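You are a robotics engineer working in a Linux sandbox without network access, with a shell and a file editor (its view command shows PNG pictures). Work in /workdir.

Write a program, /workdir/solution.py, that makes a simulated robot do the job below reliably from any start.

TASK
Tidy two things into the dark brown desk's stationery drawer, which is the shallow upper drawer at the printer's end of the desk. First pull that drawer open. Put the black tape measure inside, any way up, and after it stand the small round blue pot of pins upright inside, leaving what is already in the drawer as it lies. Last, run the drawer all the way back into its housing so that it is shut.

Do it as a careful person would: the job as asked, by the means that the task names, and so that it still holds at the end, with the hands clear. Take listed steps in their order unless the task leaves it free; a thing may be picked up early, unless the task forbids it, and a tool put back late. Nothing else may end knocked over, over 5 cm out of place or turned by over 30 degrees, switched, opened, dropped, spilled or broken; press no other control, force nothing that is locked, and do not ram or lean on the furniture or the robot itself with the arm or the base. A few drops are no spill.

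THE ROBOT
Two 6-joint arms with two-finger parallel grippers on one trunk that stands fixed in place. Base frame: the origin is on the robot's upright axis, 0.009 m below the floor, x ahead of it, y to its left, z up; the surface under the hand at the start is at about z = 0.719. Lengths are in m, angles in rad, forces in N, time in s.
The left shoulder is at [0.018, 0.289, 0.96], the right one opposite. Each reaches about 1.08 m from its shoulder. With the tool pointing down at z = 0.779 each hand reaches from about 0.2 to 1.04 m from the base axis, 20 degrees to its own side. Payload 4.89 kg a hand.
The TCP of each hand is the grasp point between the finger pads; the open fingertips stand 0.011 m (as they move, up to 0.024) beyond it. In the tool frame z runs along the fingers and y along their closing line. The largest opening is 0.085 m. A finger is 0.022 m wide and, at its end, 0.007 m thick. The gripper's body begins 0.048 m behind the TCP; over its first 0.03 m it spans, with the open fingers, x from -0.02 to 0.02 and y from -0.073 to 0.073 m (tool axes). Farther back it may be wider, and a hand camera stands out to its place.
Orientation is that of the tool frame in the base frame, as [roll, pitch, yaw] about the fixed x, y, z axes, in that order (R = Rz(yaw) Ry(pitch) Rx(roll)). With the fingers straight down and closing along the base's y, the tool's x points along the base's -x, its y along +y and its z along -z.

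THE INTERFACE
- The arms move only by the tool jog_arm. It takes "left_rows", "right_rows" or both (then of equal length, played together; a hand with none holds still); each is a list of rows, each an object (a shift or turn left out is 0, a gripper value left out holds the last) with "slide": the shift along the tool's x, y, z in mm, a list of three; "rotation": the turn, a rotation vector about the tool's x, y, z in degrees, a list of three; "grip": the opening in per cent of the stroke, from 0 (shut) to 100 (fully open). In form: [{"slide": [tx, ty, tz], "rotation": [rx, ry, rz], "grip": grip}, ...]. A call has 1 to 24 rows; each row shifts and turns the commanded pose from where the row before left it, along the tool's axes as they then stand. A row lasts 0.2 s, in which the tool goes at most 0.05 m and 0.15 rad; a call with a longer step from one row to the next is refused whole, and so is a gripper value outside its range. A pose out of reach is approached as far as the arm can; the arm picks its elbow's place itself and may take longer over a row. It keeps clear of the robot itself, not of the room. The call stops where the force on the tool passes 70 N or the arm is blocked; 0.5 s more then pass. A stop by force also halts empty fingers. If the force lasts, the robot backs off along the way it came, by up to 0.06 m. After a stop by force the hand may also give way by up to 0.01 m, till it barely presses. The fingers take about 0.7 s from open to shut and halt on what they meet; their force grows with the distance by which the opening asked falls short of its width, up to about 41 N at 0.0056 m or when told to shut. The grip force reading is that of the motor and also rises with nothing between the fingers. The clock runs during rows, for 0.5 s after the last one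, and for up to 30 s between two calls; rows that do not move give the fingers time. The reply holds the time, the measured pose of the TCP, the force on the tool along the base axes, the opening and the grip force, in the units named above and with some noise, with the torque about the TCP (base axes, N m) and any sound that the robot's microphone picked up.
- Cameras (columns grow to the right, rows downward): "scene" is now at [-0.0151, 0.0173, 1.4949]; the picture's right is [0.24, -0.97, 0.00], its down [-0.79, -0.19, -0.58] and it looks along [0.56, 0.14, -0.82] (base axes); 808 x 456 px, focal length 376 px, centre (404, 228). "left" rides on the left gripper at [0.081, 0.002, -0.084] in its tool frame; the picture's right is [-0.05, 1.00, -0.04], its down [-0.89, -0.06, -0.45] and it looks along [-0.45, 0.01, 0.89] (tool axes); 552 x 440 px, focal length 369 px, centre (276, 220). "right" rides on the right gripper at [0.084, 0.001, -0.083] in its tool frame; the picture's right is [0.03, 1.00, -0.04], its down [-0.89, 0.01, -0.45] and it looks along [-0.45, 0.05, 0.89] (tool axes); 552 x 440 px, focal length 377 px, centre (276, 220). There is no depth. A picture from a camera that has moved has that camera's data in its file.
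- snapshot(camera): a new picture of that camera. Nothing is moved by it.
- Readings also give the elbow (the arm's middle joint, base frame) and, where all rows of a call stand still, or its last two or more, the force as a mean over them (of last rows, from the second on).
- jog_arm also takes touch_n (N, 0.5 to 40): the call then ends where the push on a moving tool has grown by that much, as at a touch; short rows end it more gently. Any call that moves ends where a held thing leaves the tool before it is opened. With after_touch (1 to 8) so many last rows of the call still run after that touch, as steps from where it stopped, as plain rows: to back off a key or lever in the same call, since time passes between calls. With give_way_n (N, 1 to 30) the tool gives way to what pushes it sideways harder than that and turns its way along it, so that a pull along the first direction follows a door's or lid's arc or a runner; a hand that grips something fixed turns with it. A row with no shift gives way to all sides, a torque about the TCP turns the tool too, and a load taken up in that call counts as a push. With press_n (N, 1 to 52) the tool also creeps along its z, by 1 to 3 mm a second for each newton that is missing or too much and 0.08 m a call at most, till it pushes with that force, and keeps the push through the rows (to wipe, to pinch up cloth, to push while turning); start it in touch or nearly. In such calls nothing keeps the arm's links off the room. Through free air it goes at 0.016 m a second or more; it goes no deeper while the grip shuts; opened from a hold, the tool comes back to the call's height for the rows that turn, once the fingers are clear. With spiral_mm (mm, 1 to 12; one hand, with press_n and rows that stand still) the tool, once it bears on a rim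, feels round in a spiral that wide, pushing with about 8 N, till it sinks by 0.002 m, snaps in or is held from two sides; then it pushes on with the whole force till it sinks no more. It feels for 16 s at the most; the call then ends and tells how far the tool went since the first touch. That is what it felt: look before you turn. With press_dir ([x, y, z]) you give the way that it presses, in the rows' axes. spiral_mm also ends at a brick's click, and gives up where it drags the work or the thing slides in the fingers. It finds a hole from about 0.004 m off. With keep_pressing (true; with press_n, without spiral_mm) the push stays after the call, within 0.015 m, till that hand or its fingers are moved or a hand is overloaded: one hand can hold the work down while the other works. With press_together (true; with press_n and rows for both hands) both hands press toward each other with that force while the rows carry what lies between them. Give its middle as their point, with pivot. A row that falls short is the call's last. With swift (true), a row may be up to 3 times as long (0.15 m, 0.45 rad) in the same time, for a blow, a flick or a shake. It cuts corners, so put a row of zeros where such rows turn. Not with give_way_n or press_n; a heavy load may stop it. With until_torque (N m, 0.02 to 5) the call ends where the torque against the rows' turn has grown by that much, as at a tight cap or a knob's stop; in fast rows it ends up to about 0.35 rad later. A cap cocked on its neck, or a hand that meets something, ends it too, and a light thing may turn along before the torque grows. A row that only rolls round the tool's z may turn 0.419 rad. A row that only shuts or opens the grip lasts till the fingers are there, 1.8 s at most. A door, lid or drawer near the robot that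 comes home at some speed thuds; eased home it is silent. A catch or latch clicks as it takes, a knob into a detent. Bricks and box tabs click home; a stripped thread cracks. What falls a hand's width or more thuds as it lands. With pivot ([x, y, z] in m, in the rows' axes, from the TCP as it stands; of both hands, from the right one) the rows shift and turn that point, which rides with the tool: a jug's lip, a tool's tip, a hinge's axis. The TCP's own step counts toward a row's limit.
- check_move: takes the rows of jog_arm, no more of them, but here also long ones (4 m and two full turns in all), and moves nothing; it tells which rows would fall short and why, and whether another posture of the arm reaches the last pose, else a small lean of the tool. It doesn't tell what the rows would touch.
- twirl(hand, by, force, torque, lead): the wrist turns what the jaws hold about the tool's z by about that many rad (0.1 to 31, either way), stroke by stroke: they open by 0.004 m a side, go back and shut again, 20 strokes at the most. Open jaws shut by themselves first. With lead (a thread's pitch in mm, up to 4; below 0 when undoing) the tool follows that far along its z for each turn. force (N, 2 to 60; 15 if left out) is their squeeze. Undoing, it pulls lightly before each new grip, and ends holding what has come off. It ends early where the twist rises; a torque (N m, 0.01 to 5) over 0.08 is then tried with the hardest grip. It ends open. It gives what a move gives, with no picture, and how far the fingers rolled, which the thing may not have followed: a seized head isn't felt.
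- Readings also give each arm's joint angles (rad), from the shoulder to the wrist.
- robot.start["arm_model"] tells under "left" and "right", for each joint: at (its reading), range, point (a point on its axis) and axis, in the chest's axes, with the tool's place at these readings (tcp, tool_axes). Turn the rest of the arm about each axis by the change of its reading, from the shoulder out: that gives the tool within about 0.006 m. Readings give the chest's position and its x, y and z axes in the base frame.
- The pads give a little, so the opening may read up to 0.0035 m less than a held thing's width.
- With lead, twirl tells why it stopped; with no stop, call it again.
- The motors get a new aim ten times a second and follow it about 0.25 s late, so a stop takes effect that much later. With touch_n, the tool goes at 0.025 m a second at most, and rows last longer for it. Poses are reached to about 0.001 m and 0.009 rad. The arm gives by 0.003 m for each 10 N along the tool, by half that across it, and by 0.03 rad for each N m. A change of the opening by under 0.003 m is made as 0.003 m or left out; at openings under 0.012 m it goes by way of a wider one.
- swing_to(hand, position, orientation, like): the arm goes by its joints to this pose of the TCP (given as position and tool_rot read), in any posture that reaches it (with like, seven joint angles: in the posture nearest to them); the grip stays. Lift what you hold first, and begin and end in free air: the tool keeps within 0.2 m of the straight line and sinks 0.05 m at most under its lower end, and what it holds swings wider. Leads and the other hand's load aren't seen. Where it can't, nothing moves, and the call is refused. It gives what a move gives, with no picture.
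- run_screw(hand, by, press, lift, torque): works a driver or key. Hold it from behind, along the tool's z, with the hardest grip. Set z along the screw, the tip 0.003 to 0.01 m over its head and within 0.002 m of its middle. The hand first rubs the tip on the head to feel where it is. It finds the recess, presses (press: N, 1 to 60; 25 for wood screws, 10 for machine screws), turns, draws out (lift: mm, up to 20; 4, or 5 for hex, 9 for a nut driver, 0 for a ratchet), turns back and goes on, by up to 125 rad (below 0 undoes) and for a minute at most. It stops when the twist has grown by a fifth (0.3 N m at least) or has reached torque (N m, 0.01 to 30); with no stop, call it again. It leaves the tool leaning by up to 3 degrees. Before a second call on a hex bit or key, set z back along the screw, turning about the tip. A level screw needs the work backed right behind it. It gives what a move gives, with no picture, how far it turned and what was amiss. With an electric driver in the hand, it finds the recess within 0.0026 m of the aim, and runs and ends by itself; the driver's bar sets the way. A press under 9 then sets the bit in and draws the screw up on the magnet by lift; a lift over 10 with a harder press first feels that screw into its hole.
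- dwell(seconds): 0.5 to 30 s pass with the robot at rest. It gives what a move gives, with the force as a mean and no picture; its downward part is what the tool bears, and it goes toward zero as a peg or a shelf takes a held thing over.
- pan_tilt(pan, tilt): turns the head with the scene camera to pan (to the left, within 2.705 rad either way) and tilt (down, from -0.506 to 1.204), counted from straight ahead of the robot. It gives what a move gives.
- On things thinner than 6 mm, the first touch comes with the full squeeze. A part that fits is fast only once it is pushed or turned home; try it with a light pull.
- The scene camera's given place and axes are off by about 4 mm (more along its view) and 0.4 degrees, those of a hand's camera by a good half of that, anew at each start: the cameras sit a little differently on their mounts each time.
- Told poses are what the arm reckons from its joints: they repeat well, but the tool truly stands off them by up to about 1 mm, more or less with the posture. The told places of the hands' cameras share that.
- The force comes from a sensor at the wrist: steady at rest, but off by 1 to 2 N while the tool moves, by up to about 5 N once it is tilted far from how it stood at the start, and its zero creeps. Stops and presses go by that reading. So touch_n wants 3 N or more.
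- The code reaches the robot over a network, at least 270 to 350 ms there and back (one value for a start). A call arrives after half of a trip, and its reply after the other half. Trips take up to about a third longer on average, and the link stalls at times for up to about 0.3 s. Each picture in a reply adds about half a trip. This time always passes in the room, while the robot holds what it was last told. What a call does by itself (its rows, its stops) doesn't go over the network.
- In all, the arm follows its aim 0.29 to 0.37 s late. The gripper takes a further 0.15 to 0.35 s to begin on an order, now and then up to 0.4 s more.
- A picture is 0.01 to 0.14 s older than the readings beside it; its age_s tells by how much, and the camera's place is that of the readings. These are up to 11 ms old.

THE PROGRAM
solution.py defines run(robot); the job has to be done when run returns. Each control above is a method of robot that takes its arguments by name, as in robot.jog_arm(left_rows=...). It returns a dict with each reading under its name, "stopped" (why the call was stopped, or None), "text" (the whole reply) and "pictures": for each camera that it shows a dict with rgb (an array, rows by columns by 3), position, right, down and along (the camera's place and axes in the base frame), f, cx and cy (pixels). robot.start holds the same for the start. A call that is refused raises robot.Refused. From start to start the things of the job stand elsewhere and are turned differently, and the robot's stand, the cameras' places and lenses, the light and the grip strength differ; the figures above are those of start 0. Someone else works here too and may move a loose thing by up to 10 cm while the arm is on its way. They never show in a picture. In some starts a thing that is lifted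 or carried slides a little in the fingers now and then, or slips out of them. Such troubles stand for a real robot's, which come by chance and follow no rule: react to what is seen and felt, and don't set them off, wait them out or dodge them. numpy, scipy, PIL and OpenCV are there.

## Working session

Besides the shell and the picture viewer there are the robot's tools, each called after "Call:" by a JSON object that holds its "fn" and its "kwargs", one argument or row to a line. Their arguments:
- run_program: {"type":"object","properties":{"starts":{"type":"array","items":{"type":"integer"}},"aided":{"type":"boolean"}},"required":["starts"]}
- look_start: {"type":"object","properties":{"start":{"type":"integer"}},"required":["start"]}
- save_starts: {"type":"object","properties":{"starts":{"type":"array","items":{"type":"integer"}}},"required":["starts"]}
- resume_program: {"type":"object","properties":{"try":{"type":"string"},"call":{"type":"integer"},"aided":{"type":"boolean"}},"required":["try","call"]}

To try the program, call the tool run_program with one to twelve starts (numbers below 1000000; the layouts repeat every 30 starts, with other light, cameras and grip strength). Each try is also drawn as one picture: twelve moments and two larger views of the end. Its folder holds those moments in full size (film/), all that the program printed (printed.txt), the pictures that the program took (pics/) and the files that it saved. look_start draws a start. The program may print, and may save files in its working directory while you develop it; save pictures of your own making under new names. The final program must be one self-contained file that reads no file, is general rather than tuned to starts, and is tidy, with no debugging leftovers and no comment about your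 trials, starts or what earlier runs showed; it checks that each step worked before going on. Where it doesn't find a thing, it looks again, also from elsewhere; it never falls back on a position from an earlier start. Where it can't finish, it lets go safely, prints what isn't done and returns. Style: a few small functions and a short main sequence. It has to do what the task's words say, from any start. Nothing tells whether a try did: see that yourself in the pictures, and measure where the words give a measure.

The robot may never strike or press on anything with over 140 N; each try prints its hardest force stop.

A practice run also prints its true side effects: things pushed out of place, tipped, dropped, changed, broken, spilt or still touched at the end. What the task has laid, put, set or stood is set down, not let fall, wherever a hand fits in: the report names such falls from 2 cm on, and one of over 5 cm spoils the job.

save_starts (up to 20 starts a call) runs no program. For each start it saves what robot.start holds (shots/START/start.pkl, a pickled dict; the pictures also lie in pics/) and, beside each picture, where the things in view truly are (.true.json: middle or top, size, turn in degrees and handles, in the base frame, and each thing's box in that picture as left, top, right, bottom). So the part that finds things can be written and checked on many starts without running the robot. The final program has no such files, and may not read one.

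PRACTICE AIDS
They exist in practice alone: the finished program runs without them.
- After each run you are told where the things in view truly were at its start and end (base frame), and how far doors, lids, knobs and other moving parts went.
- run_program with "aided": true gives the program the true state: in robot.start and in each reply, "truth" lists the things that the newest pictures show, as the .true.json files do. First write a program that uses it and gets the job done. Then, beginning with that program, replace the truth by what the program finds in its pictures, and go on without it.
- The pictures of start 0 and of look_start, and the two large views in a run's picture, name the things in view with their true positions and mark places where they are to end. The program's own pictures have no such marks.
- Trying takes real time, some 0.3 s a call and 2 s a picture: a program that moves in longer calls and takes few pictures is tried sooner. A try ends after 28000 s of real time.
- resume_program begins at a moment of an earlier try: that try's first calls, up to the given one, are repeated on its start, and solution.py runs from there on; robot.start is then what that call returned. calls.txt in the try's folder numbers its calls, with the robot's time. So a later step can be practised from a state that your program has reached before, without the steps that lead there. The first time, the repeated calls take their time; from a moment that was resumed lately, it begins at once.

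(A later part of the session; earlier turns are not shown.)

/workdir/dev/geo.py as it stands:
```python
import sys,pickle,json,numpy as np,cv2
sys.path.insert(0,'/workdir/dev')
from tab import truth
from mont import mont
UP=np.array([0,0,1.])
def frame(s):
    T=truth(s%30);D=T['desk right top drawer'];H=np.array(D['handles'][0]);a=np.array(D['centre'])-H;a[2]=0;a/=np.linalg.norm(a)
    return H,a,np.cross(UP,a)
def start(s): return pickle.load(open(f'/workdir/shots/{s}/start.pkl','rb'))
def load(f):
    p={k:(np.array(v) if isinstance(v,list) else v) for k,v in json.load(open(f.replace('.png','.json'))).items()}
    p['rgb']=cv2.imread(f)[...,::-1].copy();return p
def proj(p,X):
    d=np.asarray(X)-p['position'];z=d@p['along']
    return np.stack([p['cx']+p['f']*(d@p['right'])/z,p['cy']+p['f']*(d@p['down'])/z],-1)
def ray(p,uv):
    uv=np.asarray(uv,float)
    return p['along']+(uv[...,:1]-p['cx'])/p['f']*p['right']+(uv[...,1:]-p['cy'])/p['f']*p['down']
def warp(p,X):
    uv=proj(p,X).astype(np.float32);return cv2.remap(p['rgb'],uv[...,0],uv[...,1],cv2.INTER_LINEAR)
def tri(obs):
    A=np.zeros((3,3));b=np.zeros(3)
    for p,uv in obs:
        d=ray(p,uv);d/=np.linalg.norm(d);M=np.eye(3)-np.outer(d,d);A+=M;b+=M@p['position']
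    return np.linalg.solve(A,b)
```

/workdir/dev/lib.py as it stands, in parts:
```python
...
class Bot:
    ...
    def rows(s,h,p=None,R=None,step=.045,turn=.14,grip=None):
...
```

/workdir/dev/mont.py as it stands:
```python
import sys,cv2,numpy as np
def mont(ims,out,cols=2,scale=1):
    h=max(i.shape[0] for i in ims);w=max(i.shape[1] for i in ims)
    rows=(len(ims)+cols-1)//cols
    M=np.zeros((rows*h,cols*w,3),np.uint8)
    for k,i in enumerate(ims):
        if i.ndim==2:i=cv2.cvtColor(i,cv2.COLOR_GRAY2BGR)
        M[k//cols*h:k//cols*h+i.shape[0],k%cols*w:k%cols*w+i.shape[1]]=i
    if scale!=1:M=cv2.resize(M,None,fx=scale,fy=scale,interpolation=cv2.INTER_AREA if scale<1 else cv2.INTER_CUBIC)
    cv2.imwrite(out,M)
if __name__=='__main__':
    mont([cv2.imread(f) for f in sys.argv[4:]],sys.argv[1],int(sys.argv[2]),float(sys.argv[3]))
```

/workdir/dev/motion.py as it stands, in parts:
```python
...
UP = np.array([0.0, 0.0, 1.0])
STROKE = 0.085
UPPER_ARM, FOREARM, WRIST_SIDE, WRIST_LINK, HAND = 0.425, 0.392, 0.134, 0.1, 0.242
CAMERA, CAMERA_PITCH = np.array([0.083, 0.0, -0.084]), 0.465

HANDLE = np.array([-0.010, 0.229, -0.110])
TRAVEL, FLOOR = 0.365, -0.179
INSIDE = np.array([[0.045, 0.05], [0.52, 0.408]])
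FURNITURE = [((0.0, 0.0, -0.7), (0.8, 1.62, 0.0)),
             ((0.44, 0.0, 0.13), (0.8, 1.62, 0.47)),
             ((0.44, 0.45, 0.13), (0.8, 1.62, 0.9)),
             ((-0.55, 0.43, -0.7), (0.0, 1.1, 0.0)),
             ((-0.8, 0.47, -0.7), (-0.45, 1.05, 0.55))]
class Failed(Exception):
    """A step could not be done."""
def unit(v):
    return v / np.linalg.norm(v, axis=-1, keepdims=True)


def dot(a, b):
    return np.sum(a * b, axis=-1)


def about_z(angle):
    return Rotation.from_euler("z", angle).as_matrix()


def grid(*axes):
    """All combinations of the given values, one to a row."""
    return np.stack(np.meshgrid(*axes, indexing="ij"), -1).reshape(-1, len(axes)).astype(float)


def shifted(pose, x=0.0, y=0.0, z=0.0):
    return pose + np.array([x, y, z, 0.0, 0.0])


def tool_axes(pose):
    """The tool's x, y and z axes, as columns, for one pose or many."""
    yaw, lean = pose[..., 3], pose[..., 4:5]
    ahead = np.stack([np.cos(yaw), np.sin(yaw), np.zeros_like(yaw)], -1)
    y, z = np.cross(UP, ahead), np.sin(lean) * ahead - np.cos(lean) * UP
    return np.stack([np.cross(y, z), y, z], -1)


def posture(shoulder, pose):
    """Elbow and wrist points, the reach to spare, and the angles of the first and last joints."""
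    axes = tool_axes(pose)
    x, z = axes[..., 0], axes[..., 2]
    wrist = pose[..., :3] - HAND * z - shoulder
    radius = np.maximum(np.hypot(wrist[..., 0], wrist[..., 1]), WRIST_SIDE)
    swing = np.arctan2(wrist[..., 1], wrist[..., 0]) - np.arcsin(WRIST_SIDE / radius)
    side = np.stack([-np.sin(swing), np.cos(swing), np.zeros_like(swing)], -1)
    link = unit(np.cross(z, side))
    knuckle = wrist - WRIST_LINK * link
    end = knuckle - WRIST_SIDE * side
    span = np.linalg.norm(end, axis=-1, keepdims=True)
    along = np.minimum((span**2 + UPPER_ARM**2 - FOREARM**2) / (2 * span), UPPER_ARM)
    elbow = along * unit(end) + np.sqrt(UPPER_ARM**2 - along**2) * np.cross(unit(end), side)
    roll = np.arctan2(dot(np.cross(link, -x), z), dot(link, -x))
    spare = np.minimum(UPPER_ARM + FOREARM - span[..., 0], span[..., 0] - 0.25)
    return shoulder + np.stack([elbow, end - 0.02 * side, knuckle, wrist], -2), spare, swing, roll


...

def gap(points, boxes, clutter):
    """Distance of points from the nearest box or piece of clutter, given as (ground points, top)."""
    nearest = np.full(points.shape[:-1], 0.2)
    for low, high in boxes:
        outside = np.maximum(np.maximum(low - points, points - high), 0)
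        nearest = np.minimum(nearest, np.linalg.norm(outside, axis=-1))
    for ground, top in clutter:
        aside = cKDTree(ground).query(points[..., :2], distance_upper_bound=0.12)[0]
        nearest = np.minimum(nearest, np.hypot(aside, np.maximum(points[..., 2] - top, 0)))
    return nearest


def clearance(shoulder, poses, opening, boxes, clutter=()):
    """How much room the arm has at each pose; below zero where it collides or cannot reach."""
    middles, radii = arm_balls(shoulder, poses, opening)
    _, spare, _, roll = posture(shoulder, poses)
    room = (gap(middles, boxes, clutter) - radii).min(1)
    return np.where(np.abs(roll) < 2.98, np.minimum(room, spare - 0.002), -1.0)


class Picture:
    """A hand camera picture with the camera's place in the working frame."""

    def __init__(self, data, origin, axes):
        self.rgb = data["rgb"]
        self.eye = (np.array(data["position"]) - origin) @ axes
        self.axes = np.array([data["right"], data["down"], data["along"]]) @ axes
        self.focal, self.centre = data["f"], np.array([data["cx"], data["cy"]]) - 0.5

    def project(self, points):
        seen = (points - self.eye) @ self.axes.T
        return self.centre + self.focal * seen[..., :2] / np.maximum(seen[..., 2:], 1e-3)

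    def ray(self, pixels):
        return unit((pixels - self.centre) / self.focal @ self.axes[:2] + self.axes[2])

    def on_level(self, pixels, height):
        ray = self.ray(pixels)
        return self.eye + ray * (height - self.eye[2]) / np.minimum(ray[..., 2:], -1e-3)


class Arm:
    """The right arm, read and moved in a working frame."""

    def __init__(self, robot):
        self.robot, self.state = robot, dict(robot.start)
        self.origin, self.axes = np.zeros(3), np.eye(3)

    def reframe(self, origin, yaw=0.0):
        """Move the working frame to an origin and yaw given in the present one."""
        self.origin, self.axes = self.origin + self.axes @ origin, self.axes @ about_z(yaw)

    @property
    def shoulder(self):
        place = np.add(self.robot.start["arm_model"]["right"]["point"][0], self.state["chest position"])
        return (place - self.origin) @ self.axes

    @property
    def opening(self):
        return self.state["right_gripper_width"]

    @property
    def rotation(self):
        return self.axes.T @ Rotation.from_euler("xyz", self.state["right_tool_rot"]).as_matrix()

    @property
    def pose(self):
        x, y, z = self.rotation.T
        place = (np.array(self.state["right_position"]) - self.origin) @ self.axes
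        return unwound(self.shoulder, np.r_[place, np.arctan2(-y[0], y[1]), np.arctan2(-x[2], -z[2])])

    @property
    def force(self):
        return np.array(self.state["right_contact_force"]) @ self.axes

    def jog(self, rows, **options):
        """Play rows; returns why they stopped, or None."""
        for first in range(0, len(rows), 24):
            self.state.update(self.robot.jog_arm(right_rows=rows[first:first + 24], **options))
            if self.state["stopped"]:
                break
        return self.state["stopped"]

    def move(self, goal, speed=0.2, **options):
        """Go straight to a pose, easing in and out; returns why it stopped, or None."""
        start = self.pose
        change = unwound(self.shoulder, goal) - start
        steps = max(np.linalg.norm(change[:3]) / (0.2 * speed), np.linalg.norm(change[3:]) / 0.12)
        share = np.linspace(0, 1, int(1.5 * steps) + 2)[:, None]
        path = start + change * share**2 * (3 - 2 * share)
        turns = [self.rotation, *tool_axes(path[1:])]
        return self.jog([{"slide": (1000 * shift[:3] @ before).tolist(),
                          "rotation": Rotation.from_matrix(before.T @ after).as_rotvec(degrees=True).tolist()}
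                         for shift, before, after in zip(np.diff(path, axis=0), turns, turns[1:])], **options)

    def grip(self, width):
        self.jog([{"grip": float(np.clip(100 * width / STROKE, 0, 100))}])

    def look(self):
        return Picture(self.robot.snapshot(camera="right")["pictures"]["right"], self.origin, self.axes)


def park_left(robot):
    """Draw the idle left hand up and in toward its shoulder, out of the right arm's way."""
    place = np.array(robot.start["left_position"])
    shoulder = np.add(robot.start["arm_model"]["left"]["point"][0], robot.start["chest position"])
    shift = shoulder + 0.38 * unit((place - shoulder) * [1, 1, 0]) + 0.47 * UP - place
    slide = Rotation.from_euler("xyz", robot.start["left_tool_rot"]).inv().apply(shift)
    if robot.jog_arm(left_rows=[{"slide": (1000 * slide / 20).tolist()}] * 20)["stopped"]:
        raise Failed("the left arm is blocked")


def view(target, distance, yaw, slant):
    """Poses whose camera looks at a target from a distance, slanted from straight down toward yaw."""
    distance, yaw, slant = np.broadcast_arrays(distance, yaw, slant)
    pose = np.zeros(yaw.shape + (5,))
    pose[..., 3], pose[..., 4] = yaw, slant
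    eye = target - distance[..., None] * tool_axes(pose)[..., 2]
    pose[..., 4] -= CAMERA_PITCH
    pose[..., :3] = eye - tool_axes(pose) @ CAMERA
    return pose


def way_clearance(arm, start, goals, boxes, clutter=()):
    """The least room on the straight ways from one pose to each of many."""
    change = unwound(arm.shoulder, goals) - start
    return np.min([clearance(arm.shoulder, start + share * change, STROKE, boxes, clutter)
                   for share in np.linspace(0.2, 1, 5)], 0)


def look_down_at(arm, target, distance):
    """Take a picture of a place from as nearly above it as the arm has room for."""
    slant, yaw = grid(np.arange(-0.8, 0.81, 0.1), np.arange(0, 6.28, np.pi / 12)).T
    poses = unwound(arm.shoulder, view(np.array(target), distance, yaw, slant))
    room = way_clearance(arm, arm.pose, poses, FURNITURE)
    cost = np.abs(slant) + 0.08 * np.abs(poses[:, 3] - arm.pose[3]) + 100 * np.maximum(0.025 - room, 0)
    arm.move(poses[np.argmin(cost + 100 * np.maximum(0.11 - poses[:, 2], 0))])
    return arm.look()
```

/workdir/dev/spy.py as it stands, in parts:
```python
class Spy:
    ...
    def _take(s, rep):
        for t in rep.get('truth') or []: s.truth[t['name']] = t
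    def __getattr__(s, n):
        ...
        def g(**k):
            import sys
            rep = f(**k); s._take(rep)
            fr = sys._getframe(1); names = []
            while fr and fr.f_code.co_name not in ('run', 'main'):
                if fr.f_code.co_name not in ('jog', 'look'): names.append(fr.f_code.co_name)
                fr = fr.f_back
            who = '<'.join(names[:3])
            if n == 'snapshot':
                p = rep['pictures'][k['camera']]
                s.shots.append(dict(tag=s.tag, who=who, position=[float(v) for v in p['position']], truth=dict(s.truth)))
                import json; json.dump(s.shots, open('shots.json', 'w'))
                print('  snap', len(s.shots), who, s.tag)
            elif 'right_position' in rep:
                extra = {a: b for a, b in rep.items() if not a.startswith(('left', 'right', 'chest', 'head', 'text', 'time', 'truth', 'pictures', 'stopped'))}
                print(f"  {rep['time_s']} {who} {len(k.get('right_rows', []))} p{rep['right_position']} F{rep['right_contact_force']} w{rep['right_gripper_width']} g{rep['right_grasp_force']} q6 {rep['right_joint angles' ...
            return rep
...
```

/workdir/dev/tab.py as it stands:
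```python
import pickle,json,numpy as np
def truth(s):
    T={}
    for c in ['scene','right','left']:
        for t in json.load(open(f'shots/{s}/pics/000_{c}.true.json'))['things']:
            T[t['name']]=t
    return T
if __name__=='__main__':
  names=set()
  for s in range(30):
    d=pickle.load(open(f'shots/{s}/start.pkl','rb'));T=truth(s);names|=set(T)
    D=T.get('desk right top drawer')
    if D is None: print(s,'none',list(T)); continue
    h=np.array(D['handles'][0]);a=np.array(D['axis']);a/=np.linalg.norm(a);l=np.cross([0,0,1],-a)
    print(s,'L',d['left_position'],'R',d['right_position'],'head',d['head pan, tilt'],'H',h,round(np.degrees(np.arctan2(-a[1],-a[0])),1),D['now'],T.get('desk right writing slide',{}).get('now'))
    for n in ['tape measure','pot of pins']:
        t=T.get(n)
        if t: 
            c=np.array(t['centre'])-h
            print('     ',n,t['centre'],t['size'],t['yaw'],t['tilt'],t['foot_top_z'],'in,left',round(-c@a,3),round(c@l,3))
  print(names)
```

```bash
cd /workdir; python3 - <<'E'
import re
s=open('dev/motion.py').read()
a=s.index('def posture'); b=s.index('def gap'); c=s.index('def clearance'); d=s.index('class Picture'); e=s.index('class Arm'); f=s.index('def park_left'); g=s.index('def view')
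new=s[:a]+s[b:c]+s[d:e]+'''class Arm:
    """One arm, read and moved in a working frame."""

    def __init__(self, robot, name):
        self.robot, self.name, self.state = robot, name, dict(robot.start)
        self.origin, self.axes = np.zeros(3), np.eye(3)
        self.other, self.parked = None, False

    def reading(self, what):
        return self.state[f"{self.name}_{what}"]

    @property
    def shoulder(self):
        place = np.add(self.robot.start["arm_model"][self.name]["point"][0], self.state["chest position"])
        return (place - self.origin) @ self.axes

    @property
    def rotation(self):
        return self.axes.T @ Rotation.from_euler("xyz", self.reading("tool_rot")).as_matrix()

    @property
    def pose(self):
        x, y, z = self.rotation.T
        place = (self.reading("position") - self.origin) @ self.axes
        return self.unwound(np.r_[place, np.arctan2(-y[0], y[1]), np.arctan2(-x[2], -z[2])])

    @property
    def force(self):
        return self.reading("contact_force") @ self.axes

    def posture(self, pose):
        """Elbow and wrist points, the reach to spare, and the turns of the first and last joints."""
        axes = tool_axes(pose)
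        x, z = axes[..., 0], axes[..., 2]
        offset = WRIST_SIDE if self.name == "right" else -WRIST_SIDE
        wrist = pose[..., :3] - HAND * z - self.shoulder
        radius = np.maximum(np.hypot(wrist[..., 0], wrist[..., 1]), WRIST_SIDE)
        swing = np.arctan2(wrist[..., 1], wrist[..., 0]) - np.arcsin(offset / radius)
        side = np.stack([-np.sin(swing), np.cos(swing), np.zeros_like(swing)], -1)
        link = unit(np.cross(z, side))
        knuckle = wrist - WRIST_LINK * link
        end = knuckle - offset * side
        span = np.linalg.norm(end, axis=-1, keepdims=True)
        along = np.minimum((span**2 + UPPER_ARM**2 - FOREARM**2) / (2 * span), UPPER_ARM)
        elbow = along * unit(end) + np.sqrt(UPPER_ARM**2 - along**2) * np.cross(unit(end), side)
        roll = np.arctan2(dot(np.cross(link, -x), z), dot(link, -x))
        spare = np.minimum(UPPER_ARM + FOREARM - span[..., 0], radius - 0.25)
        return self.shoulder + np.stack([elbow, end - 0.1 * offset * side, knuckle, wrist], -2), spare, swing, roll

    def unwound(self, pose):
        """The same poses, their yaw counted so that the last joint stays in range between them."""
        _, _, swing, roll = self.posture(pose)
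        pose = np.array(pose, float)
        pose[..., 3] += 2 * np.pi * np.round((swing - roll - pose[..., 3]) / (2 * np.pi))
        return pose

    def balls(self, poses, opening):
        """Middles and radii of balls that cover the fingers, the hand, its camera and the forearm."""
        half = opening / 2
        finger = [(half + 0.002, 0.006, 0.011), (half + 0.008, -0.018, 0.013),
                  (half + 0.018, -0.042, 0.017), (0.052, -0.078, 0.02)]
        balls = np.array([(0, s * y, z, r) for y, z, r in finger for s in (1, -1)]
                         + [(0, 0, z, 0.041) for z in (-0.11, -0.15, -0.2)]
                         + [(*CAMERA, 0.028), (0.065, 0, -0.115, 0.03)])
        hand = poses[:, None, :3] + np.einsum("nij,kj->nki", tool_axes(poses), balls[:, :3])
        chain = self.posture(poses)[0]
        links = [chain[:, i] + t * (chain[:, i + 1] - chain[:, i])
                 for i, count in enumerate((7, 3, 2)) for t in np.arange(1, count + 1) / count]
        return np.concatenate([hand, np.stack(links, 1)], 1), np.r_[balls[:, 3], [0.045] * len(links)]

    def room(self, poses, boxes, clutter=(), opening=STROKE):
        """How much room the arm has at each pose; below zero where it collides or cannot reach."""
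        middles, radii = self.balls(poses, opening)
        _, spare, _, roll = self.posture(poses)
        nearest = np.minimum(gap(middles, boxes, clutter), gap(self.origin + middles @ self.axes.T, TRUNK))
        return np.where(np.abs(roll) < 2.98, np.minimum((nearest - radii).min(1), spare - 0.002), -1.0)

    def room_on_way(self, start, goals, boxes, clutter=()):
        """The least room on the straight ways from one pose to each of many."""
        change = self.unwound(goals) - start
        return np.min([self.room(start + share * change, boxes, clutter) for share in np.linspace(0.2, 1, 5)], 0)

    def jog(self, rows, **options):
        """Play rows; returns why they stopped, or None."""
        for first in range(0, len(rows), 24):
            self.state.update(self.robot.jog_arm(**{f"{self.name}_rows": rows[first:first + 24]}, **options))
            if self.state["stopped"]:
                break
        return self.state["stopped"]

    def move(self, goal, speed=0.2, **options):
        """Go straight to a pose, easing in and out; returns why it stopped, or None."""
        start = self.pose
        change = self.unwound(goal) - start
        steps = max(np.linalg.norm(change[:3]) / (0.2 * speed), np.linalg.norm(change[3:]) / 0.12)
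        share = np.linspace(0, 1, int(1.5 * steps) + 2)[:, None]
        path = start + change * share**2 * (3 - 2 * share)
        turns = [self.rotation, *tool_axes(path[1:])]
        return self.jog([{"slide": (1000 * shift[:3] @ before).tolist(),
                          "rotation": Rotation.from_matrix(before.T @ after).as_rotvec(degrees=True).tolist()}
                         for shift, before, after in zip(np.diff(path, axis=0), turns, turns[1:])], **options)

    def grip(self, width):
        """Drive the fingers to a width; returns the width at which they stand."""
        self.jog([{"grip": float(np.clip(100 * width / STROKE, 0, 100))}])
        return self.reading("gripper_width")

    def look(self):
        return Picture(self.robot.snapshot(camera=self.name)["pictures"][self.name], self.origin, self.axes)

    def take_over(self):
        """Draw the other hand up and in toward its shoulder, so that this one can work."""
        other, self.parked = self.other, False
        if not other.parked:
            outward = unit((other.pose[:3] - other.shoulder) * [1, 1, 0])
            rest = other.shoulder + 0.38 * outward + 0.47 * UP
            if other.move(np.r_[rest, np.arctan2(outward[1], outward[0]), 0]):
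                raise Failed(f"the {other.name} arm is blocked")
            other.parked = True


def reframe(arm, origin, yaw=0.0):
    """Move both arms' working frame to an origin and yaw given in the present one."""
    for each in (arm, arm.other):
        each.origin, each.axes = each.origin + each.axes @ origin, each.axes @ about_z(yaw)


'''+s[g:s.index('def way_clearance')]+s[s.index('def look_down_at'):]
new=new.replace('unwound(arm.shoulder, ','arm.unwound(').replace('way_clearance(arm, ','arm.room_on_way(').replace('def gap(points, boxes, clutter):','def gap(points, boxes, clutter=()):')
new=new.replace("\nHANDLE = ","TRUNK = [((-0.2, -0.56, 0.0), (0.17, 0.56, 0.8))]\n\nHANDLE = ")
open('dev/motion.py','w').write(new)
E
cat > dev/fake.py <<'E'
import sys; sys.path.insert(0,'/workdir/dev')
import geo, numpy as np
from tab import truth
class R: pass
def arms(M,s):
    r=R(); r.start=geo.start(s); A=M.Arm(r,'right'); B=M.Arm(r,'left'); A.other,B.other=B,A
    H,a,l=geo.frame(s); yaw=np.arctan2(a[1],a[0])
    M.reframe(A,H-M.about_z(yaw)@np.array([-.006,.231,-.11]),yaw)
    return A,B,yaw
E
python3 - <<'E'
import sys; sys.path.insert(0,'dev')
from fake import *
import motion as M
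from motion import *
np.set_printoptions(precision=3,suppress=True,linewidth=200)
p=geo.start(0)['pictures']['scene']
for uv in [(208,330),(600,425)]:
    d=geo.ray(p,uv); print(p['position']+d*(.797-p['position'][2])/d[2])
p=geo.start(4)['pictures']['scene']
for uv in [(710,1330-912),(662,1232-912)]:
    d=geo.ray(p,uv); print(p['position']+d*(.797-p['position'][2])/d[2])
for s in range(30):
    A,B,yaw=arms(M,s); out=f'{s}'
    for arm in (A,B):
        r=[arm.room(np.array([np.r_[HANDLE+[-x-.003,0,.003],0,lean] for x in np.linspace(0.02,.375,8)]),FURNITURE).min() for lean in (.55,.7,.85)]
        out+=f' {arm.name[0]} pull {np.round(np.array(r)*1000).astype(int)}'
    t=truth(s)['tape measure']; c=(np.array(t['centre'])-A.origin)@A.axes; ty=np.radians(t['yaw'])-yaw
    for arm in (A,B):
        out+=' | '+arm.name[0]
        for k in (0,1):
            P=grid([c[0]],[c[1]],[.04],ty+k*np.pi/2+np.array([0,np.pi]),np.arange(-1,1.01,.1))
            r=np.minimum(arm.room(P,FURNITURE),arm.room(shifted(P,z=.09),FURNITURE)); ok=r>.008
            out+=f' {np.abs(P[ok,4]).min():.1f}' if ok.any() else f' ({r.max()*1000:.0f})'
    print(out)
E
```

```text
[0.144 0.441 0.797]
[ 0.152 -0.277  0.797]
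[-0.116 -0.557  0.797]
[ 0.06  -0.581  0.797]
0 r pull [19 18 17] l pull [ 18   2 -10] | r 0.5 (-49) | l (-203) (-136)
1 r pull [ 19   2 -14] l pull [ -9 -24 -36] | r 0.0 0.0 | l (-161) (-10)
2 r pull [19 18 17] l pull [19 18 17] | r (-17) 0.7 | l (-263) (-284)
3 r pull [ 19  -5 -38] l pull [19 18 17] | r 0.3 (-38) | l (-326) (-466)
4 r pull [ 19   3 -14] l pull [-18 -36 -45] | r 0.0 0.0 | l 0.8 (-37)
5 r pull [19 12 -5] l pull [-45 -48 -69] | r 0.5 (-2) | l (-112) 0.7
6 r pull [19 18 17] l pull [19 18 17] | r 0.0 0.0 | l (-89) (-187)
7 r pull [  8 -14 -34] l pull [-42 -45 -45] | r 0.0 0.0 | l 0.0 0.0
8 r pull [ 12  -6 -21] l pull [-23 -38 -45] | r 0.0 0.0 | l 0.1 0.1
9 r pull [19 18 15] l pull [19  5 -4] | r 0.0 0.0 | l (-116) (-194)
10 r pull [19 18 17] l pull [19 13  3] | r 0.0 0.0 | l 0.2 0.4
11 r pull [ 19   5 -12] l pull [-22 -38 -45] | r 0.0 0.0 | l (-41) 0.7
12 r pull [19 18  2] l pull [ -9 -26 -45] | r 0.0 0.0 | l (-175) (-69)
13 r pull [19 18 17] l pull [19 18 17] | r 0.0 0.0 | l (-131) (-53)
14 r pull [19 18  4] l pull [  2 -15 -28] | r 0.0 0.0 | l 0.0 0.0
15 r pull [  6 -14 -34] l pull [-45 -45 -45] | r (-59) 0.7 | l (-72) (-17)
16 r pull [19 18 17] l pull [19 12 -9] | r (-36) 0.5 | l (-7) 0.4
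17 r pull [-142 -171 -201] l pull [19 18 17] | r 0.4 (-45) | l (-125) (-153)
18 r pull [ 19   3 -11] l pull [-14 -29 -40] | r 0.5 0.2 | l (-27) (3)
19 r pull [19 18 15] l pull [ 14  -3 -15] | r (-75) 0.4 | l (-109) (-104)
20 r pull [ 19   2 -12] l pull [-23 -38 -45] | r 0.0 0.0 | l 0.0 0.0
21 r pull [ -7 -28 -44] l pull [-45 -45 -45] | r 0.0 0.0 | l 0.0 0.0
22 r pull [19 18 17] l pull [19 18  0] | r 0.0 0.0 | l (-78) (-178)
23 r pull [ -89 -120 -151] l pull [19 18 17] | r 0.7 (-45) | l (-217) (-347)
24 r pull [ -8 -27 -43] l pull [-45 -45 -45] | r 0.0 0.0 | l 0.5 (-73)
25 r pull [-11 -33 -45] l pull [-45 -45 -47] | r 0.5 0.3 | l (-58) (-170)
26 r pull [19 18 17] l pull [19 18 17] | r (-18) 0.5 | l (-45) 0.6
27 r pull [  9 -12 -27] l pull [-26 -42 -45] | r (-7) 0.5 | l (-3) 0.2
28 r pull [-17 -38 -45] l pull [-45 -45 -45] | r (-116) 0.7 | l (-37) (-76)
29 r pull [19 18 17] l pull [19 18 17] | r 0.0 0.0 | l (2) (-22)
```

```bash
cd /workdir; sed -i 's/(0.17, 0.56, 0.8)/(0.152, 0.58, 0.8)/; s/(-0.2, -0.56, 0.0)/(-0.2, -0.58, 0.0)/' dev/motion.py
python3 - <<'E'
s=open('/workdir/dev/spy.py').read()
a=s.index('                print(f"  {rep')
s=s[:a]+'''                h = 'left' if 'left_rows' in k else 'right'
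                print(f"  {rep['time_s']} {h[0]} {who} {len(k.get(h+'_rows', []))} p{rep[h+'_position']} F{rep[h+'_contact_force']} w{rep[h+'_gripper_width']} g{rep[h+'_grasp_force']} q6 {rep[h+'_joint angles'][6]} q3 {rep[h+'_joint angles'][3]}", rep['stopped'] or '', extra or '')
            return rep
        return g
'''
open('/workdir/dev/spy.py','w').write(s)
E
cat dev/motion.py dev/spy.py - > solution.py <<'E'

def main(robot):
    arm,left=Arm(robot,'right'),Arm(robot,'left'); arm.other,left.other=left,arm
    arm.take_over()
    D=robot.truth['desk right top drawer']; H=np.array(D['handles'][0]); a=np.array(D['centre'])-H; yaw=np.arctan2(a[1],a[0])
    reframe(arm,np.array([0,0,.712]))
    p=arm.pose
    robot.tag='corner0'; arm.move(view(np.array([p[0]-.05,p[1]+.1,0]),.52,0.,-.1)); arm.look()
    reframe(arm,H-about_z(yaw)@(HANDLE+[.004,.002,0])-arm.origin,yaw)
    robot.tag='corner1'; look_down_at(arm,(.1,.12,0),.45); print(arm.pose)
    robot.tag='survey'
    for t in [(.2,.2,0),(.2,.55,0)]:
        look_down_at(arm,t,.45); print(arm.pose)
    for n in ['tape measure','pot of pins']:
        robot.tag=n
        c=(np.array(robot.truth[n]['centre'])-arm.origin)@arm.axes
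        look_down_at(arm,c,.25); print(arm.pose)
    robot.tag='handle'
    g=np.r_[HANDLE+[-.005,0,.005],0,.5]
    arm=max((arm,left),key=lambda m:m.room_on_way(g,shifted(g,x=-.37)[None],FURNITURE)[0]+.005*(m is arm))
    arm.take_over()
    v=view(HANDLE,.36,0.,.45)
    arm.move(shifted(v,z=.05)); arm.look()
    arm.move(view(HANDLE,.22,0.,1.2)); arm.look()
    arm.move(shifted(g,x=-.025,z=.015)); arm.look()
    arm.move(g,touch_n=5); arm.grip(0); arm.look()
    p0=arm.pose
    arm.move(shifted(p0,x=-.37),speed=.12,give_way_n=6); p1=arm.pose; print(p1-p0)
    arm.grip(STROKE)
    arm.move(shifted(arm.pose,x=-.005,z=.06))
    arm.move(shifted(arm.pose,x=.05,z=.16))
    robot.tag='drawer'
    arm.move(view(np.array([-.13,.229,FLOOR]),.42,0.,.2)); arm.look()
    arm.move(view(np.array([-.06,.229,FLOOR]),.36,0.,.45)); arm.look()
    for n,t in robot.truth.items():
        if n in('eraser','usb stick','calculator','sticky notes','magnifying glass','ruler','wire spool'):print('ITEM',n,((np.array(t['centre'])-arm.origin)@arm.axes).round(3),round(t['yaw']-np.degrees(yaw)))
    arm.move(shifted(p1,x=.02,z=.2)); arm.move(shifted(p1,x=-.005,z=.05)); arm.move(p1,touch_n=5); arm.grip(0)
    arm.move(shifted(p0,x=-.015),speed=.12,give_way_n=6); print(arm.pose-p0,arm.force)
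    arm.move(shifted(arm.pose,x=.04),speed=.012,touch_n=12); print(arm.pose-p0,arm.force)
    arm.grip(STROKE); print(arm.pose-p0,arm.force)
    arm.move(shifted(p0,x=-.08,z=.08))

def run(robot):
    import contextlib
    np.set_printoptions(precision=4,suppress=True)
    with open('log.txt','w') as f, contextlib.redirect_stdout(f):
        main(Spy(robot))
E
```

```text
(no output)
```

Call:
{"fn": "run_program", "kwargs": {
  "starts": [47,58,32,35],
  "aided": true
}}

```text
start 47: the program ran to its end; ended at 95 s after 42 calls; force stops 0; side effects: none; picture: runs/008_start47/film.png
truly, at the start (base frame, m): desk right top drawer middle [0.742, -0.286, 0.553], slid to 0.0 (shut 0.0, open 0.38); tape measure middle [0.9, -0.38, 0.739], turned 96.0 degrees; pot of pins middle [1.037, -0.35, 0.728], turned -175.0 degrees; copy holder middle [0.682, -0.597, 1.01], turned -174.0 degrees
truly, at the end (base frame, m): desk right top drawer middle [0.742, -0.286, 0.553], slid to 0.0 (shut 0.0, open 0.38); tape measure middle [0.9, -0.38, 0.739], turned 96.0 degrees; pot of pins middle [1.037, -0.35, 0.728], turned -175.0 degrees; sticky notes middle [0.63, -0.184, 0.532], turned -174.0 degrees; usb stick middle [0.727, -0.224, 0.531], turned -161.0 degrees; calculator middle [0.837, -0.208, 0.537], turned -174.0 degrees; desk right writing slide middle [0.745, -0.316, 0.657], slid to 0.0 (shut 0.0, open 0.3)
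truly, parts that move: desk right top drawer slides from 0 (shut) to 380 (open) mm: 0 at the start, 0 to 363.6 on the way, 0 at the end; desk right writing slide slides from 0 (shut) to 300 (open) mm: 0 at the start, 0 to 0 on the way, 0 at the end; desk right file drawer slides from 0 (shut) to 400 (open) mm: 0 at the start, 0 to 0 on the way, 0 at the end

start 58: the program ran to its end; ended at 87 s after 38 calls; force stops 0; side effects: none; picture: runs/008_start58/film.png
truly, at the start (base frame, m): desk right top drawer middle [0.795, -0.265, 0.549], slid to 0.0 (shut 0.0, open 0.38); tape measure middle [1.031, -0.042, 0.736], turned 117.0 degrees; pot of pins middle [0.698, -0.155, 0.725], turned 77.0 degrees; desk right writing slide middle [0.818, -0.284, 0.653], slid to 0.0 (shut 0.0, open 0.3); office chair seat middle [0.609, 0.579, 0.736], turned to -0.0 degrees (shut 0.0, open 360.0)
truly, at the end (base frame, m): desk right top drawer middle [0.794, -0.264, 0.549], slid to 0.0009 (shut 0.0, open 0.38); tape measure middle [1.031, -0.042, 0.736], turned 117.0 degrees; desk right writing slide middle [0.818, -0.284, 0.653], slid to 0.0 (shut 0.0, open 0.3)
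truly, parts that move: desk right top drawer slides from 0 (shut) to 380 (open) mm: 0 at the start, 0 to 352.5 on the way, 0.9 at the end; desk right writing slide slides from 0 (shut) to 300 (open) mm: 0 at the start, 0 to 0 on the way, 0 at the end; office chair seat turns from 0 (shut) to 360 (open) degrees: -0 at the start, -0 to -0 on the way, -0 at the end; desk right file drawer slides from 0 (shut) to 400 (open) mm: -0 at the start, -0 to -0 on the way, -0 at the end

start 32: the program ran to its end; ended at 84 s after 39 calls; force stops 0; side effects: none; picture: runs/008_start32/film.png
truly, at the start (base frame, m): desk right top drawer middle [0.84, -0.399, 0.56], slid to 0.0 (shut 0.0, open 0.38); tape measure middle [1.006, -0.464, 0.746], turned -85.0 degrees; pot of pins middle [0.884, -0.317, 0.735], turned -99.0 degrees; desk right writing slide middle [0.859, -0.422, 0.664], slid to 0.0 (shut 0.0, open 0.3); copy holder middle [0.957, -0.692, 1.017], turned -141.0 degrees
truly, at the end (base frame, m): desk right top drawer middle [0.84, -0.399, 0.56], slid to 0.0 (shut 0.0, open 0.38); pot of pins middle [0.884, -0.317, 0.735], turned -99.0 degrees; desk right writing slide middle [0.859, -0.422, 0.664], slid to 0.0 (shut 0.0, open 0.3); wire spool middle [0.996, -0.266, 0.738], turned -51.0 degrees; magnifying glass middle [0.862, -0.506, 0.543], turned -140.0 degrees
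truly, parts that move: desk right top drawer slides from 0 (shut) to 380 (open) mm: 0 at the start, 0 to 364.3 on the way, 0 at the end; desk right writing slide slides from 0 (shut) to 300 (open) mm: 0 at the start, 0 to 0 on the way, 0 at the end; stapler arm turns from 0 (shut) to 9 (open) degrees: -0 at the start, -0 to -0 on the way, -0 at the end; desk right file drawer slides from 0 (shut) to 400 (open) mm: 0 at the start, 0 to 0 on the way, 0 at the end

start 35: the program ran to its end; ended at 86 s after 39 calls; force stops 0; side effects: none; picture: runs/008_start35/film.png
truly, at the start (base frame, m): desk right top drawer middle [0.794, -0.325, 0.558], slid to 0.0 (shut 0.0, open 0.38); tape measure middle [1.049, -0.127, 0.744], turned 57.0 degrees; pot of pins middle [0.783, -0.245, 0.733], turned 62.0 degrees; desk right writing slide middle [0.813, -0.348, 0.662], slid to 0.0 (shut 0.0, open 0.3)
truly, at the end (base frame, m): desk right top drawer middle [0.794, -0.324, 0.558], slid to 0.0001 (shut 0.0, open 0.38); tape measure middle [1.049, -0.127, 0.744], turned 57.0 degrees; pot of pins middle [0.783, -0.245, 0.733], turned 62.0 degrees; desk right writing slide middle [0.813, -0.348, 0.662], slid to 0.0 (shut 0.0, open 0.3); wire spool middle [1.038, -0.052, 0.736], turned -51.0 degrees
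truly, parts that move: desk right top drawer slides from 0 (shut) to 380 (open) mm: 0 at the start, 0 to 362.7 on the way, 0.1 at the end; desk right writing slide slides from 0 (shut) to 300 (open) mm: 0 at the start, 0 to 0 on the way, 0 at the end; stapler arm turns from 0 (shut) to 9 (open) degrees: -0 at the start, -0 to -0 on the way, -0 at the end; desk lamp power switch turns from 0 (shut) to 18 (open) degrees: -0 at the start, -0 to -0 on the way, -0 at the end; desk right file drawer slides from 0 (shut) to 400 (open) mm: 0 at the start, 0 to 0 on the way, 0 at the end
```

```bash
cd /workdir; tail -32 runs/008_start58/log.txt | cut -c1-220 | grep -v snap; grep -h ITEM runs/008_start{47,32,35}/log.txt | sort | grep -v spool; python3 dev/mont.py pics/a.png 4 0.75 $(ls runs/008_start58/pics/*_right.png | tail -12)
```

```text
  38.4 r move 3 p[0.5943, -0.0938, 0.6123] F[-1.5, -0.5, 0.1] w0.0851 g0.1 q6 1.169 q3 1.794  
  41.1 r move 2 p[0.613, -0.1113, 0.5971] F[-0.8, -0.4, -0.1] w0.0851 g0.0 q6 1.134 q3 1.765  
  43.4 r grip 1 p[0.6137, -0.1096, 0.5978] F[1.0, 3.2, 0.7] w0.0695 g28.6 q6 1.133 q3 1.763  
  49.4 r move 24 p[0.3449, 0.1208, 0.598] F[6.3, -11.8, 1.6] w0.0695 g28.9 q6 1.813 q3 1.655  
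[-0.354  -0.001   0.0002 -0.0145  0.009 ]
  51.9 r grip 1 p[0.3447, 0.1209, 0.5981] F[-0.8, -0.2, -0.6] w0.0851 g0.2 q6 1.813 q3 1.655  
  53.5 r move 3 p[0.3382, 0.1277, 0.6582] F[-0.6, 0.4, -0.4] w0.0851 g0.0 q6 1.824 q3 1.677  
  56.0 r move 7 p[0.377, 0.095, 0.8176] F[-1.2, 0.2, -0.3] w0.0851 g0.1 q6 1.735 q3 1.738  
  59.0 r move 10 p[0.5063, -0.019, 0.8326] F[-0.1, 0.0, 0.0] w0.0851 g0.0 q6 1.105 q3 1.796  
  61.4 r move 4 p[0.5221, -0.0326, 0.7618] F[-0.6, -0.1, 0.1] w0.0851 g0.0 q6 1.18 q3 1.854  
ITEM wire spool [0.217 0.746 0.025] 0
ITEM usb stick [-0.17   0.22  -0.174] -113
ITEM calculator [-0.197  0.33  -0.169] -90
ITEM eraser [-0.257  0.218 -0.173] 212
ITEM sticky notes [-0.245  0.118 -0.174] -52
ITEM magnifying glass [-0.022  0.166 -0.17 ] -72
ITEM ruler [ 0.12   0.225 -0.177] -91
  64.8 r move 9 p[0.3592, 0.108, 0.7973] F[-0.6, 0.2, 0.1] w0.0851 g0.1 q6 1.775 q3 1.73  
  67.1 r move 6 p[0.3409, 0.1227, 0.6474] F[-0.9, -0.2, 0.3] w0.0851 g0.1 q6 1.817 q3 1.681  
  70.1 r move 2 p[0.3451, 0.1206, 0.5985] F[-0.2, 0.5, 0.1] w0.0851 g0.1 q6 1.817 q3 1.651  
  72.4 r grip 1 p[0.3448, 0.1204, 0.5984] F[-2.3, -2.4, 2.5] w0.0695 g29.2 q6 1.822 q3 1.649  
  77.8 r move 22 p[0.599, -0.0968, 0.5982] F[-10.6, 8.2, 0.5] w0.0695 g28.8 q6 1.176 q3 1.766  
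[-0.0195  0.0001  0.0004 -0.0094 -0.001 ] [-13.3827  -0.7104   0.5   ]
  82.5 r move 24 p[0.6203, -0.1152, 0.598] F[2.3, -6.0, 2.5] w0.0695 g28.6 q6 1.124 q3 1.756 stopped in row 19 (right hand): the force on the tool changed by as much as was asked; the commanded pose now lies on the row's
[ 0.0087  0.0001  0.0002 -0.0044  0.014 ] [ 5.6597 -3.0427  2.5   ]
  85.0 r grip 1 p[0.62, -0.1149, 0.598] F[-0.6, 0.1, -0.2] w0.0851 g0.0 q6 1.124 q3 1.756  
[ 0.0082  0.0001  0.0002 -0.004   0.008 ] [-0.5197 -0.316  -0.2   ]
  87.1 r move 5 p[0.5514, -0.0571, 0.6781] F[-0.8, 0.0, -0.3] w0.0851 g0.0 q6 1.288 q3 1.861  
ITEM calculator [-0.207  0.333 -0.169] -91
ITEM calculator [-0.213  0.33  -0.169] -89
ITEM calculator [-0.218  0.335 -0.169] -91
ITEM eraser [-0.274  0.222 -0.173] -87
ITEM eraser [-0.279  0.223 -0.173] -91
ITEM eraser [-0.28   0.221 -0.174] -86
ITEM magnifying glass [-0.022  0.163 -0.17 ] -87
ITEM magnifying glass [-0.043  0.18  -0.17 ] -89
ITEM magnifying glass [-0.044  0.167 -0.17 ] -63
ITEM ruler [ 0.103  0.226 -0.178] -93
ITEM ruler [ 0.106  0.225 -0.178] -98
ITEM ruler [ 0.109  0.236 -0.178] -84
ITEM sticky notes [-0.244  0.13  -0.174] -50
ITEM sticky notes [-0.246  0.12  -0.174] -105
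ITEM sticky notes [-0.254  0.131 -0.174] -91
ITEM usb stick [-0.183  0.226 -0.175] -67
ITEM usb stick [-0.188  0.216 -0.175] -108
ITEM usb stick [-0.203  0.223 -0.175] -78
```

View /workdir/pics/a.png

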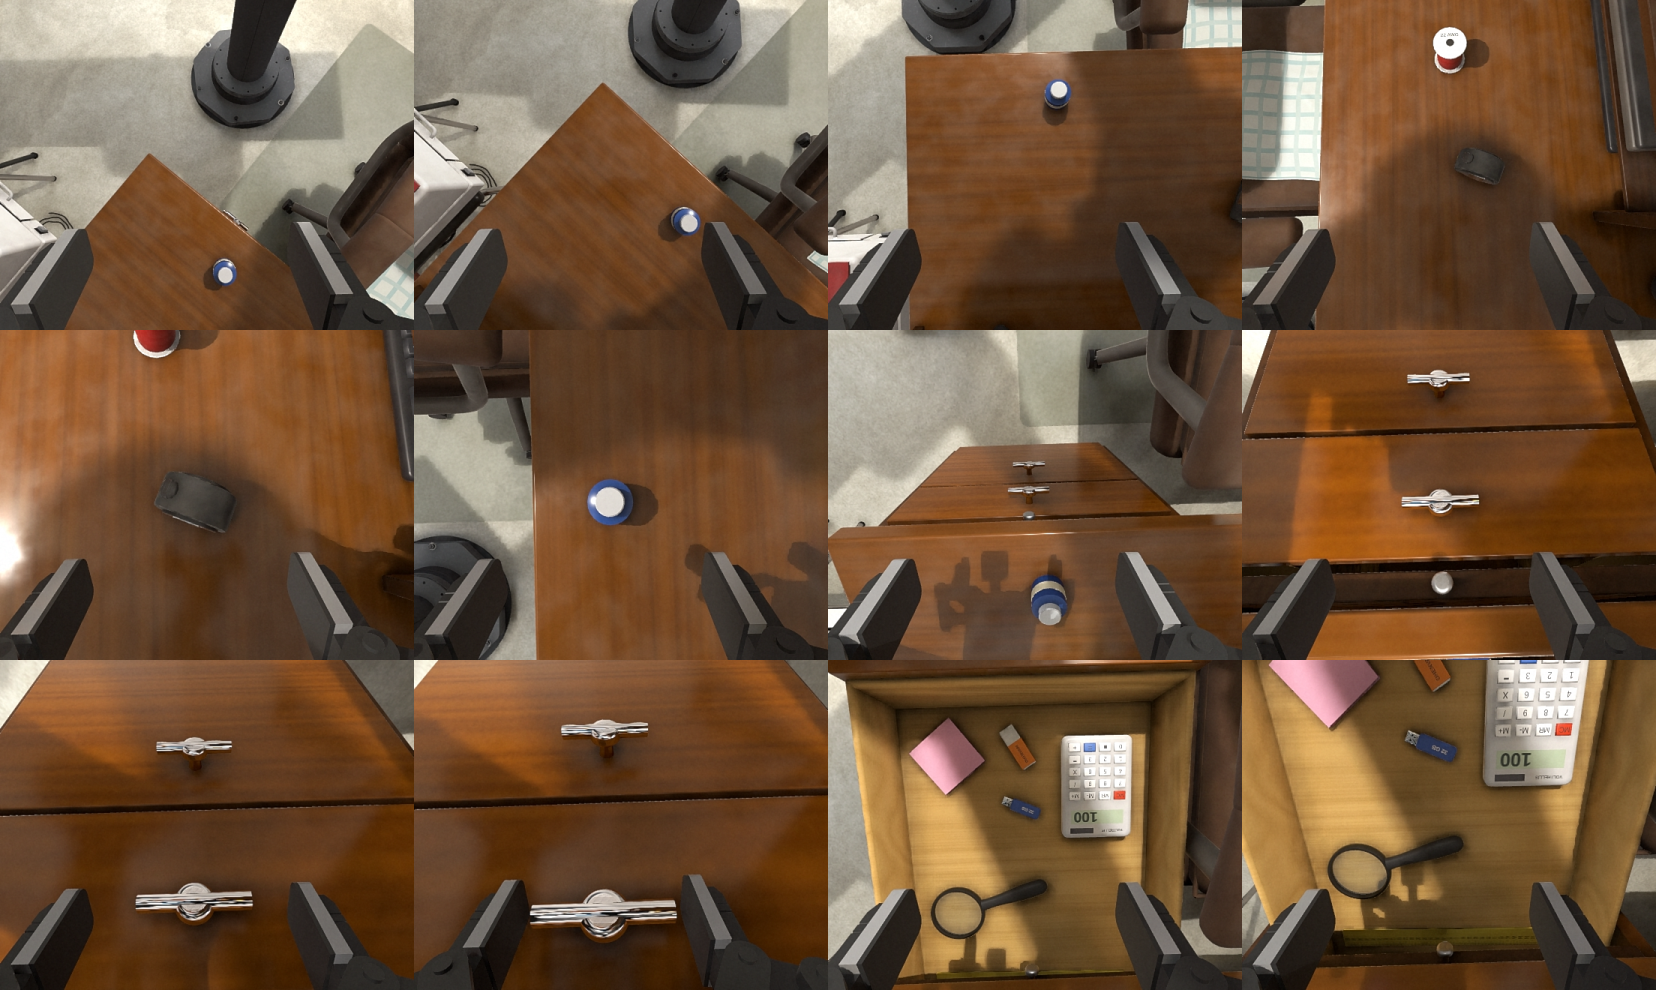

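```bash
cd /workdir; ls dev runs; cat dev/motion.py dev/spy.py - > solution.py <<'E'

def main(robot):
    arm,left=Arm(robot,'right'),Arm(robot,'left'); arm.other,left.other=left,arm
    arm.take_over()
    if 'desk right top drawer' not in robot.truth: robot.pan_tilt(pan=-.2,tilt=.85); robot._take(robot._r.snapshot(camera='scene'))
    D=robot.truth['desk right top drawer']; H=np.array(D['handles'][0]); a=np.array(D['centre'])-H; yaw=np.arctan2(a[1],a[0])
    reframe(arm,np.array([0,0,.712]))
    p=arm.pose
    robot.tag='corner0'; arm.move(view(np.array([p[0]-.05,p[1]+.1,0]),.52,0.,-.1)); arm.look()
    reframe(arm,H-about_z(yaw)@(HANDLE+[.004,.002,0])-arm.origin,yaw)
    robot.tag='corner1'; look_down_at(arm,(.1,.12,0),.45); print(arm.pose)
    robot.tag='survey'
    for t in [(.2,.2,0),(.2,.55,0)]:
        look_down_at(arm,t,.45); print(arm.pose)
    for n in ['tape measure','pot of pins']:
        robot.tag=n
        c=(np.array(robot.truth[n]['centre'])-arm.origin)@arm.axes
        look_down_at(arm,c,.25); print(arm.pose)
        if c[0]<.26 and c[1]<.3:
            robot.tag='round '+n
            y0=arm.posture(arm.pose)[2]
            for k,dy in enumerate(np.linspace(2.4,-2.4,7 if n[0]=='t' else 2)):
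                v=view(c,.27,y0+dy,.9)
                if arm.room_on_way(arm.pose,v[None],FURNITURE)[0]>.02: arm.move(v); arm.look()
    robot.tag='handle'
    g=np.r_[HANDLE+[-.005,0,.005],0,.5]
    arm=max((arm,left),key=lambda m:m.room_on_way(g,shifted(g,x=-.37)[None],FURNITURE)[0]+.005*(m is arm))
    arm.take_over()
    v=view(HANDLE,.36,0.,.45)
    arm.move(shifted(v,z=.05)); arm.look()
    arm.move(view(HANDLE,.22,0.,1.2)); arm.look()

def run(robot):
    import contextlib
    np.set_printoptions(precision=4,suppress=True)
    with open('log.txt','w') as f, contextlib.redirect_stdout(f):
        main(Spy(robot))
E
```

```text
dev:
fake.py
geo.py
lib.py
mont.py
motion.py
spy.py
tab.py

runs:
002_start1
004_start0
005_start0
005_start3
006_start0
007_start17
008_start32
008_start35
008_start47
008_start58
```

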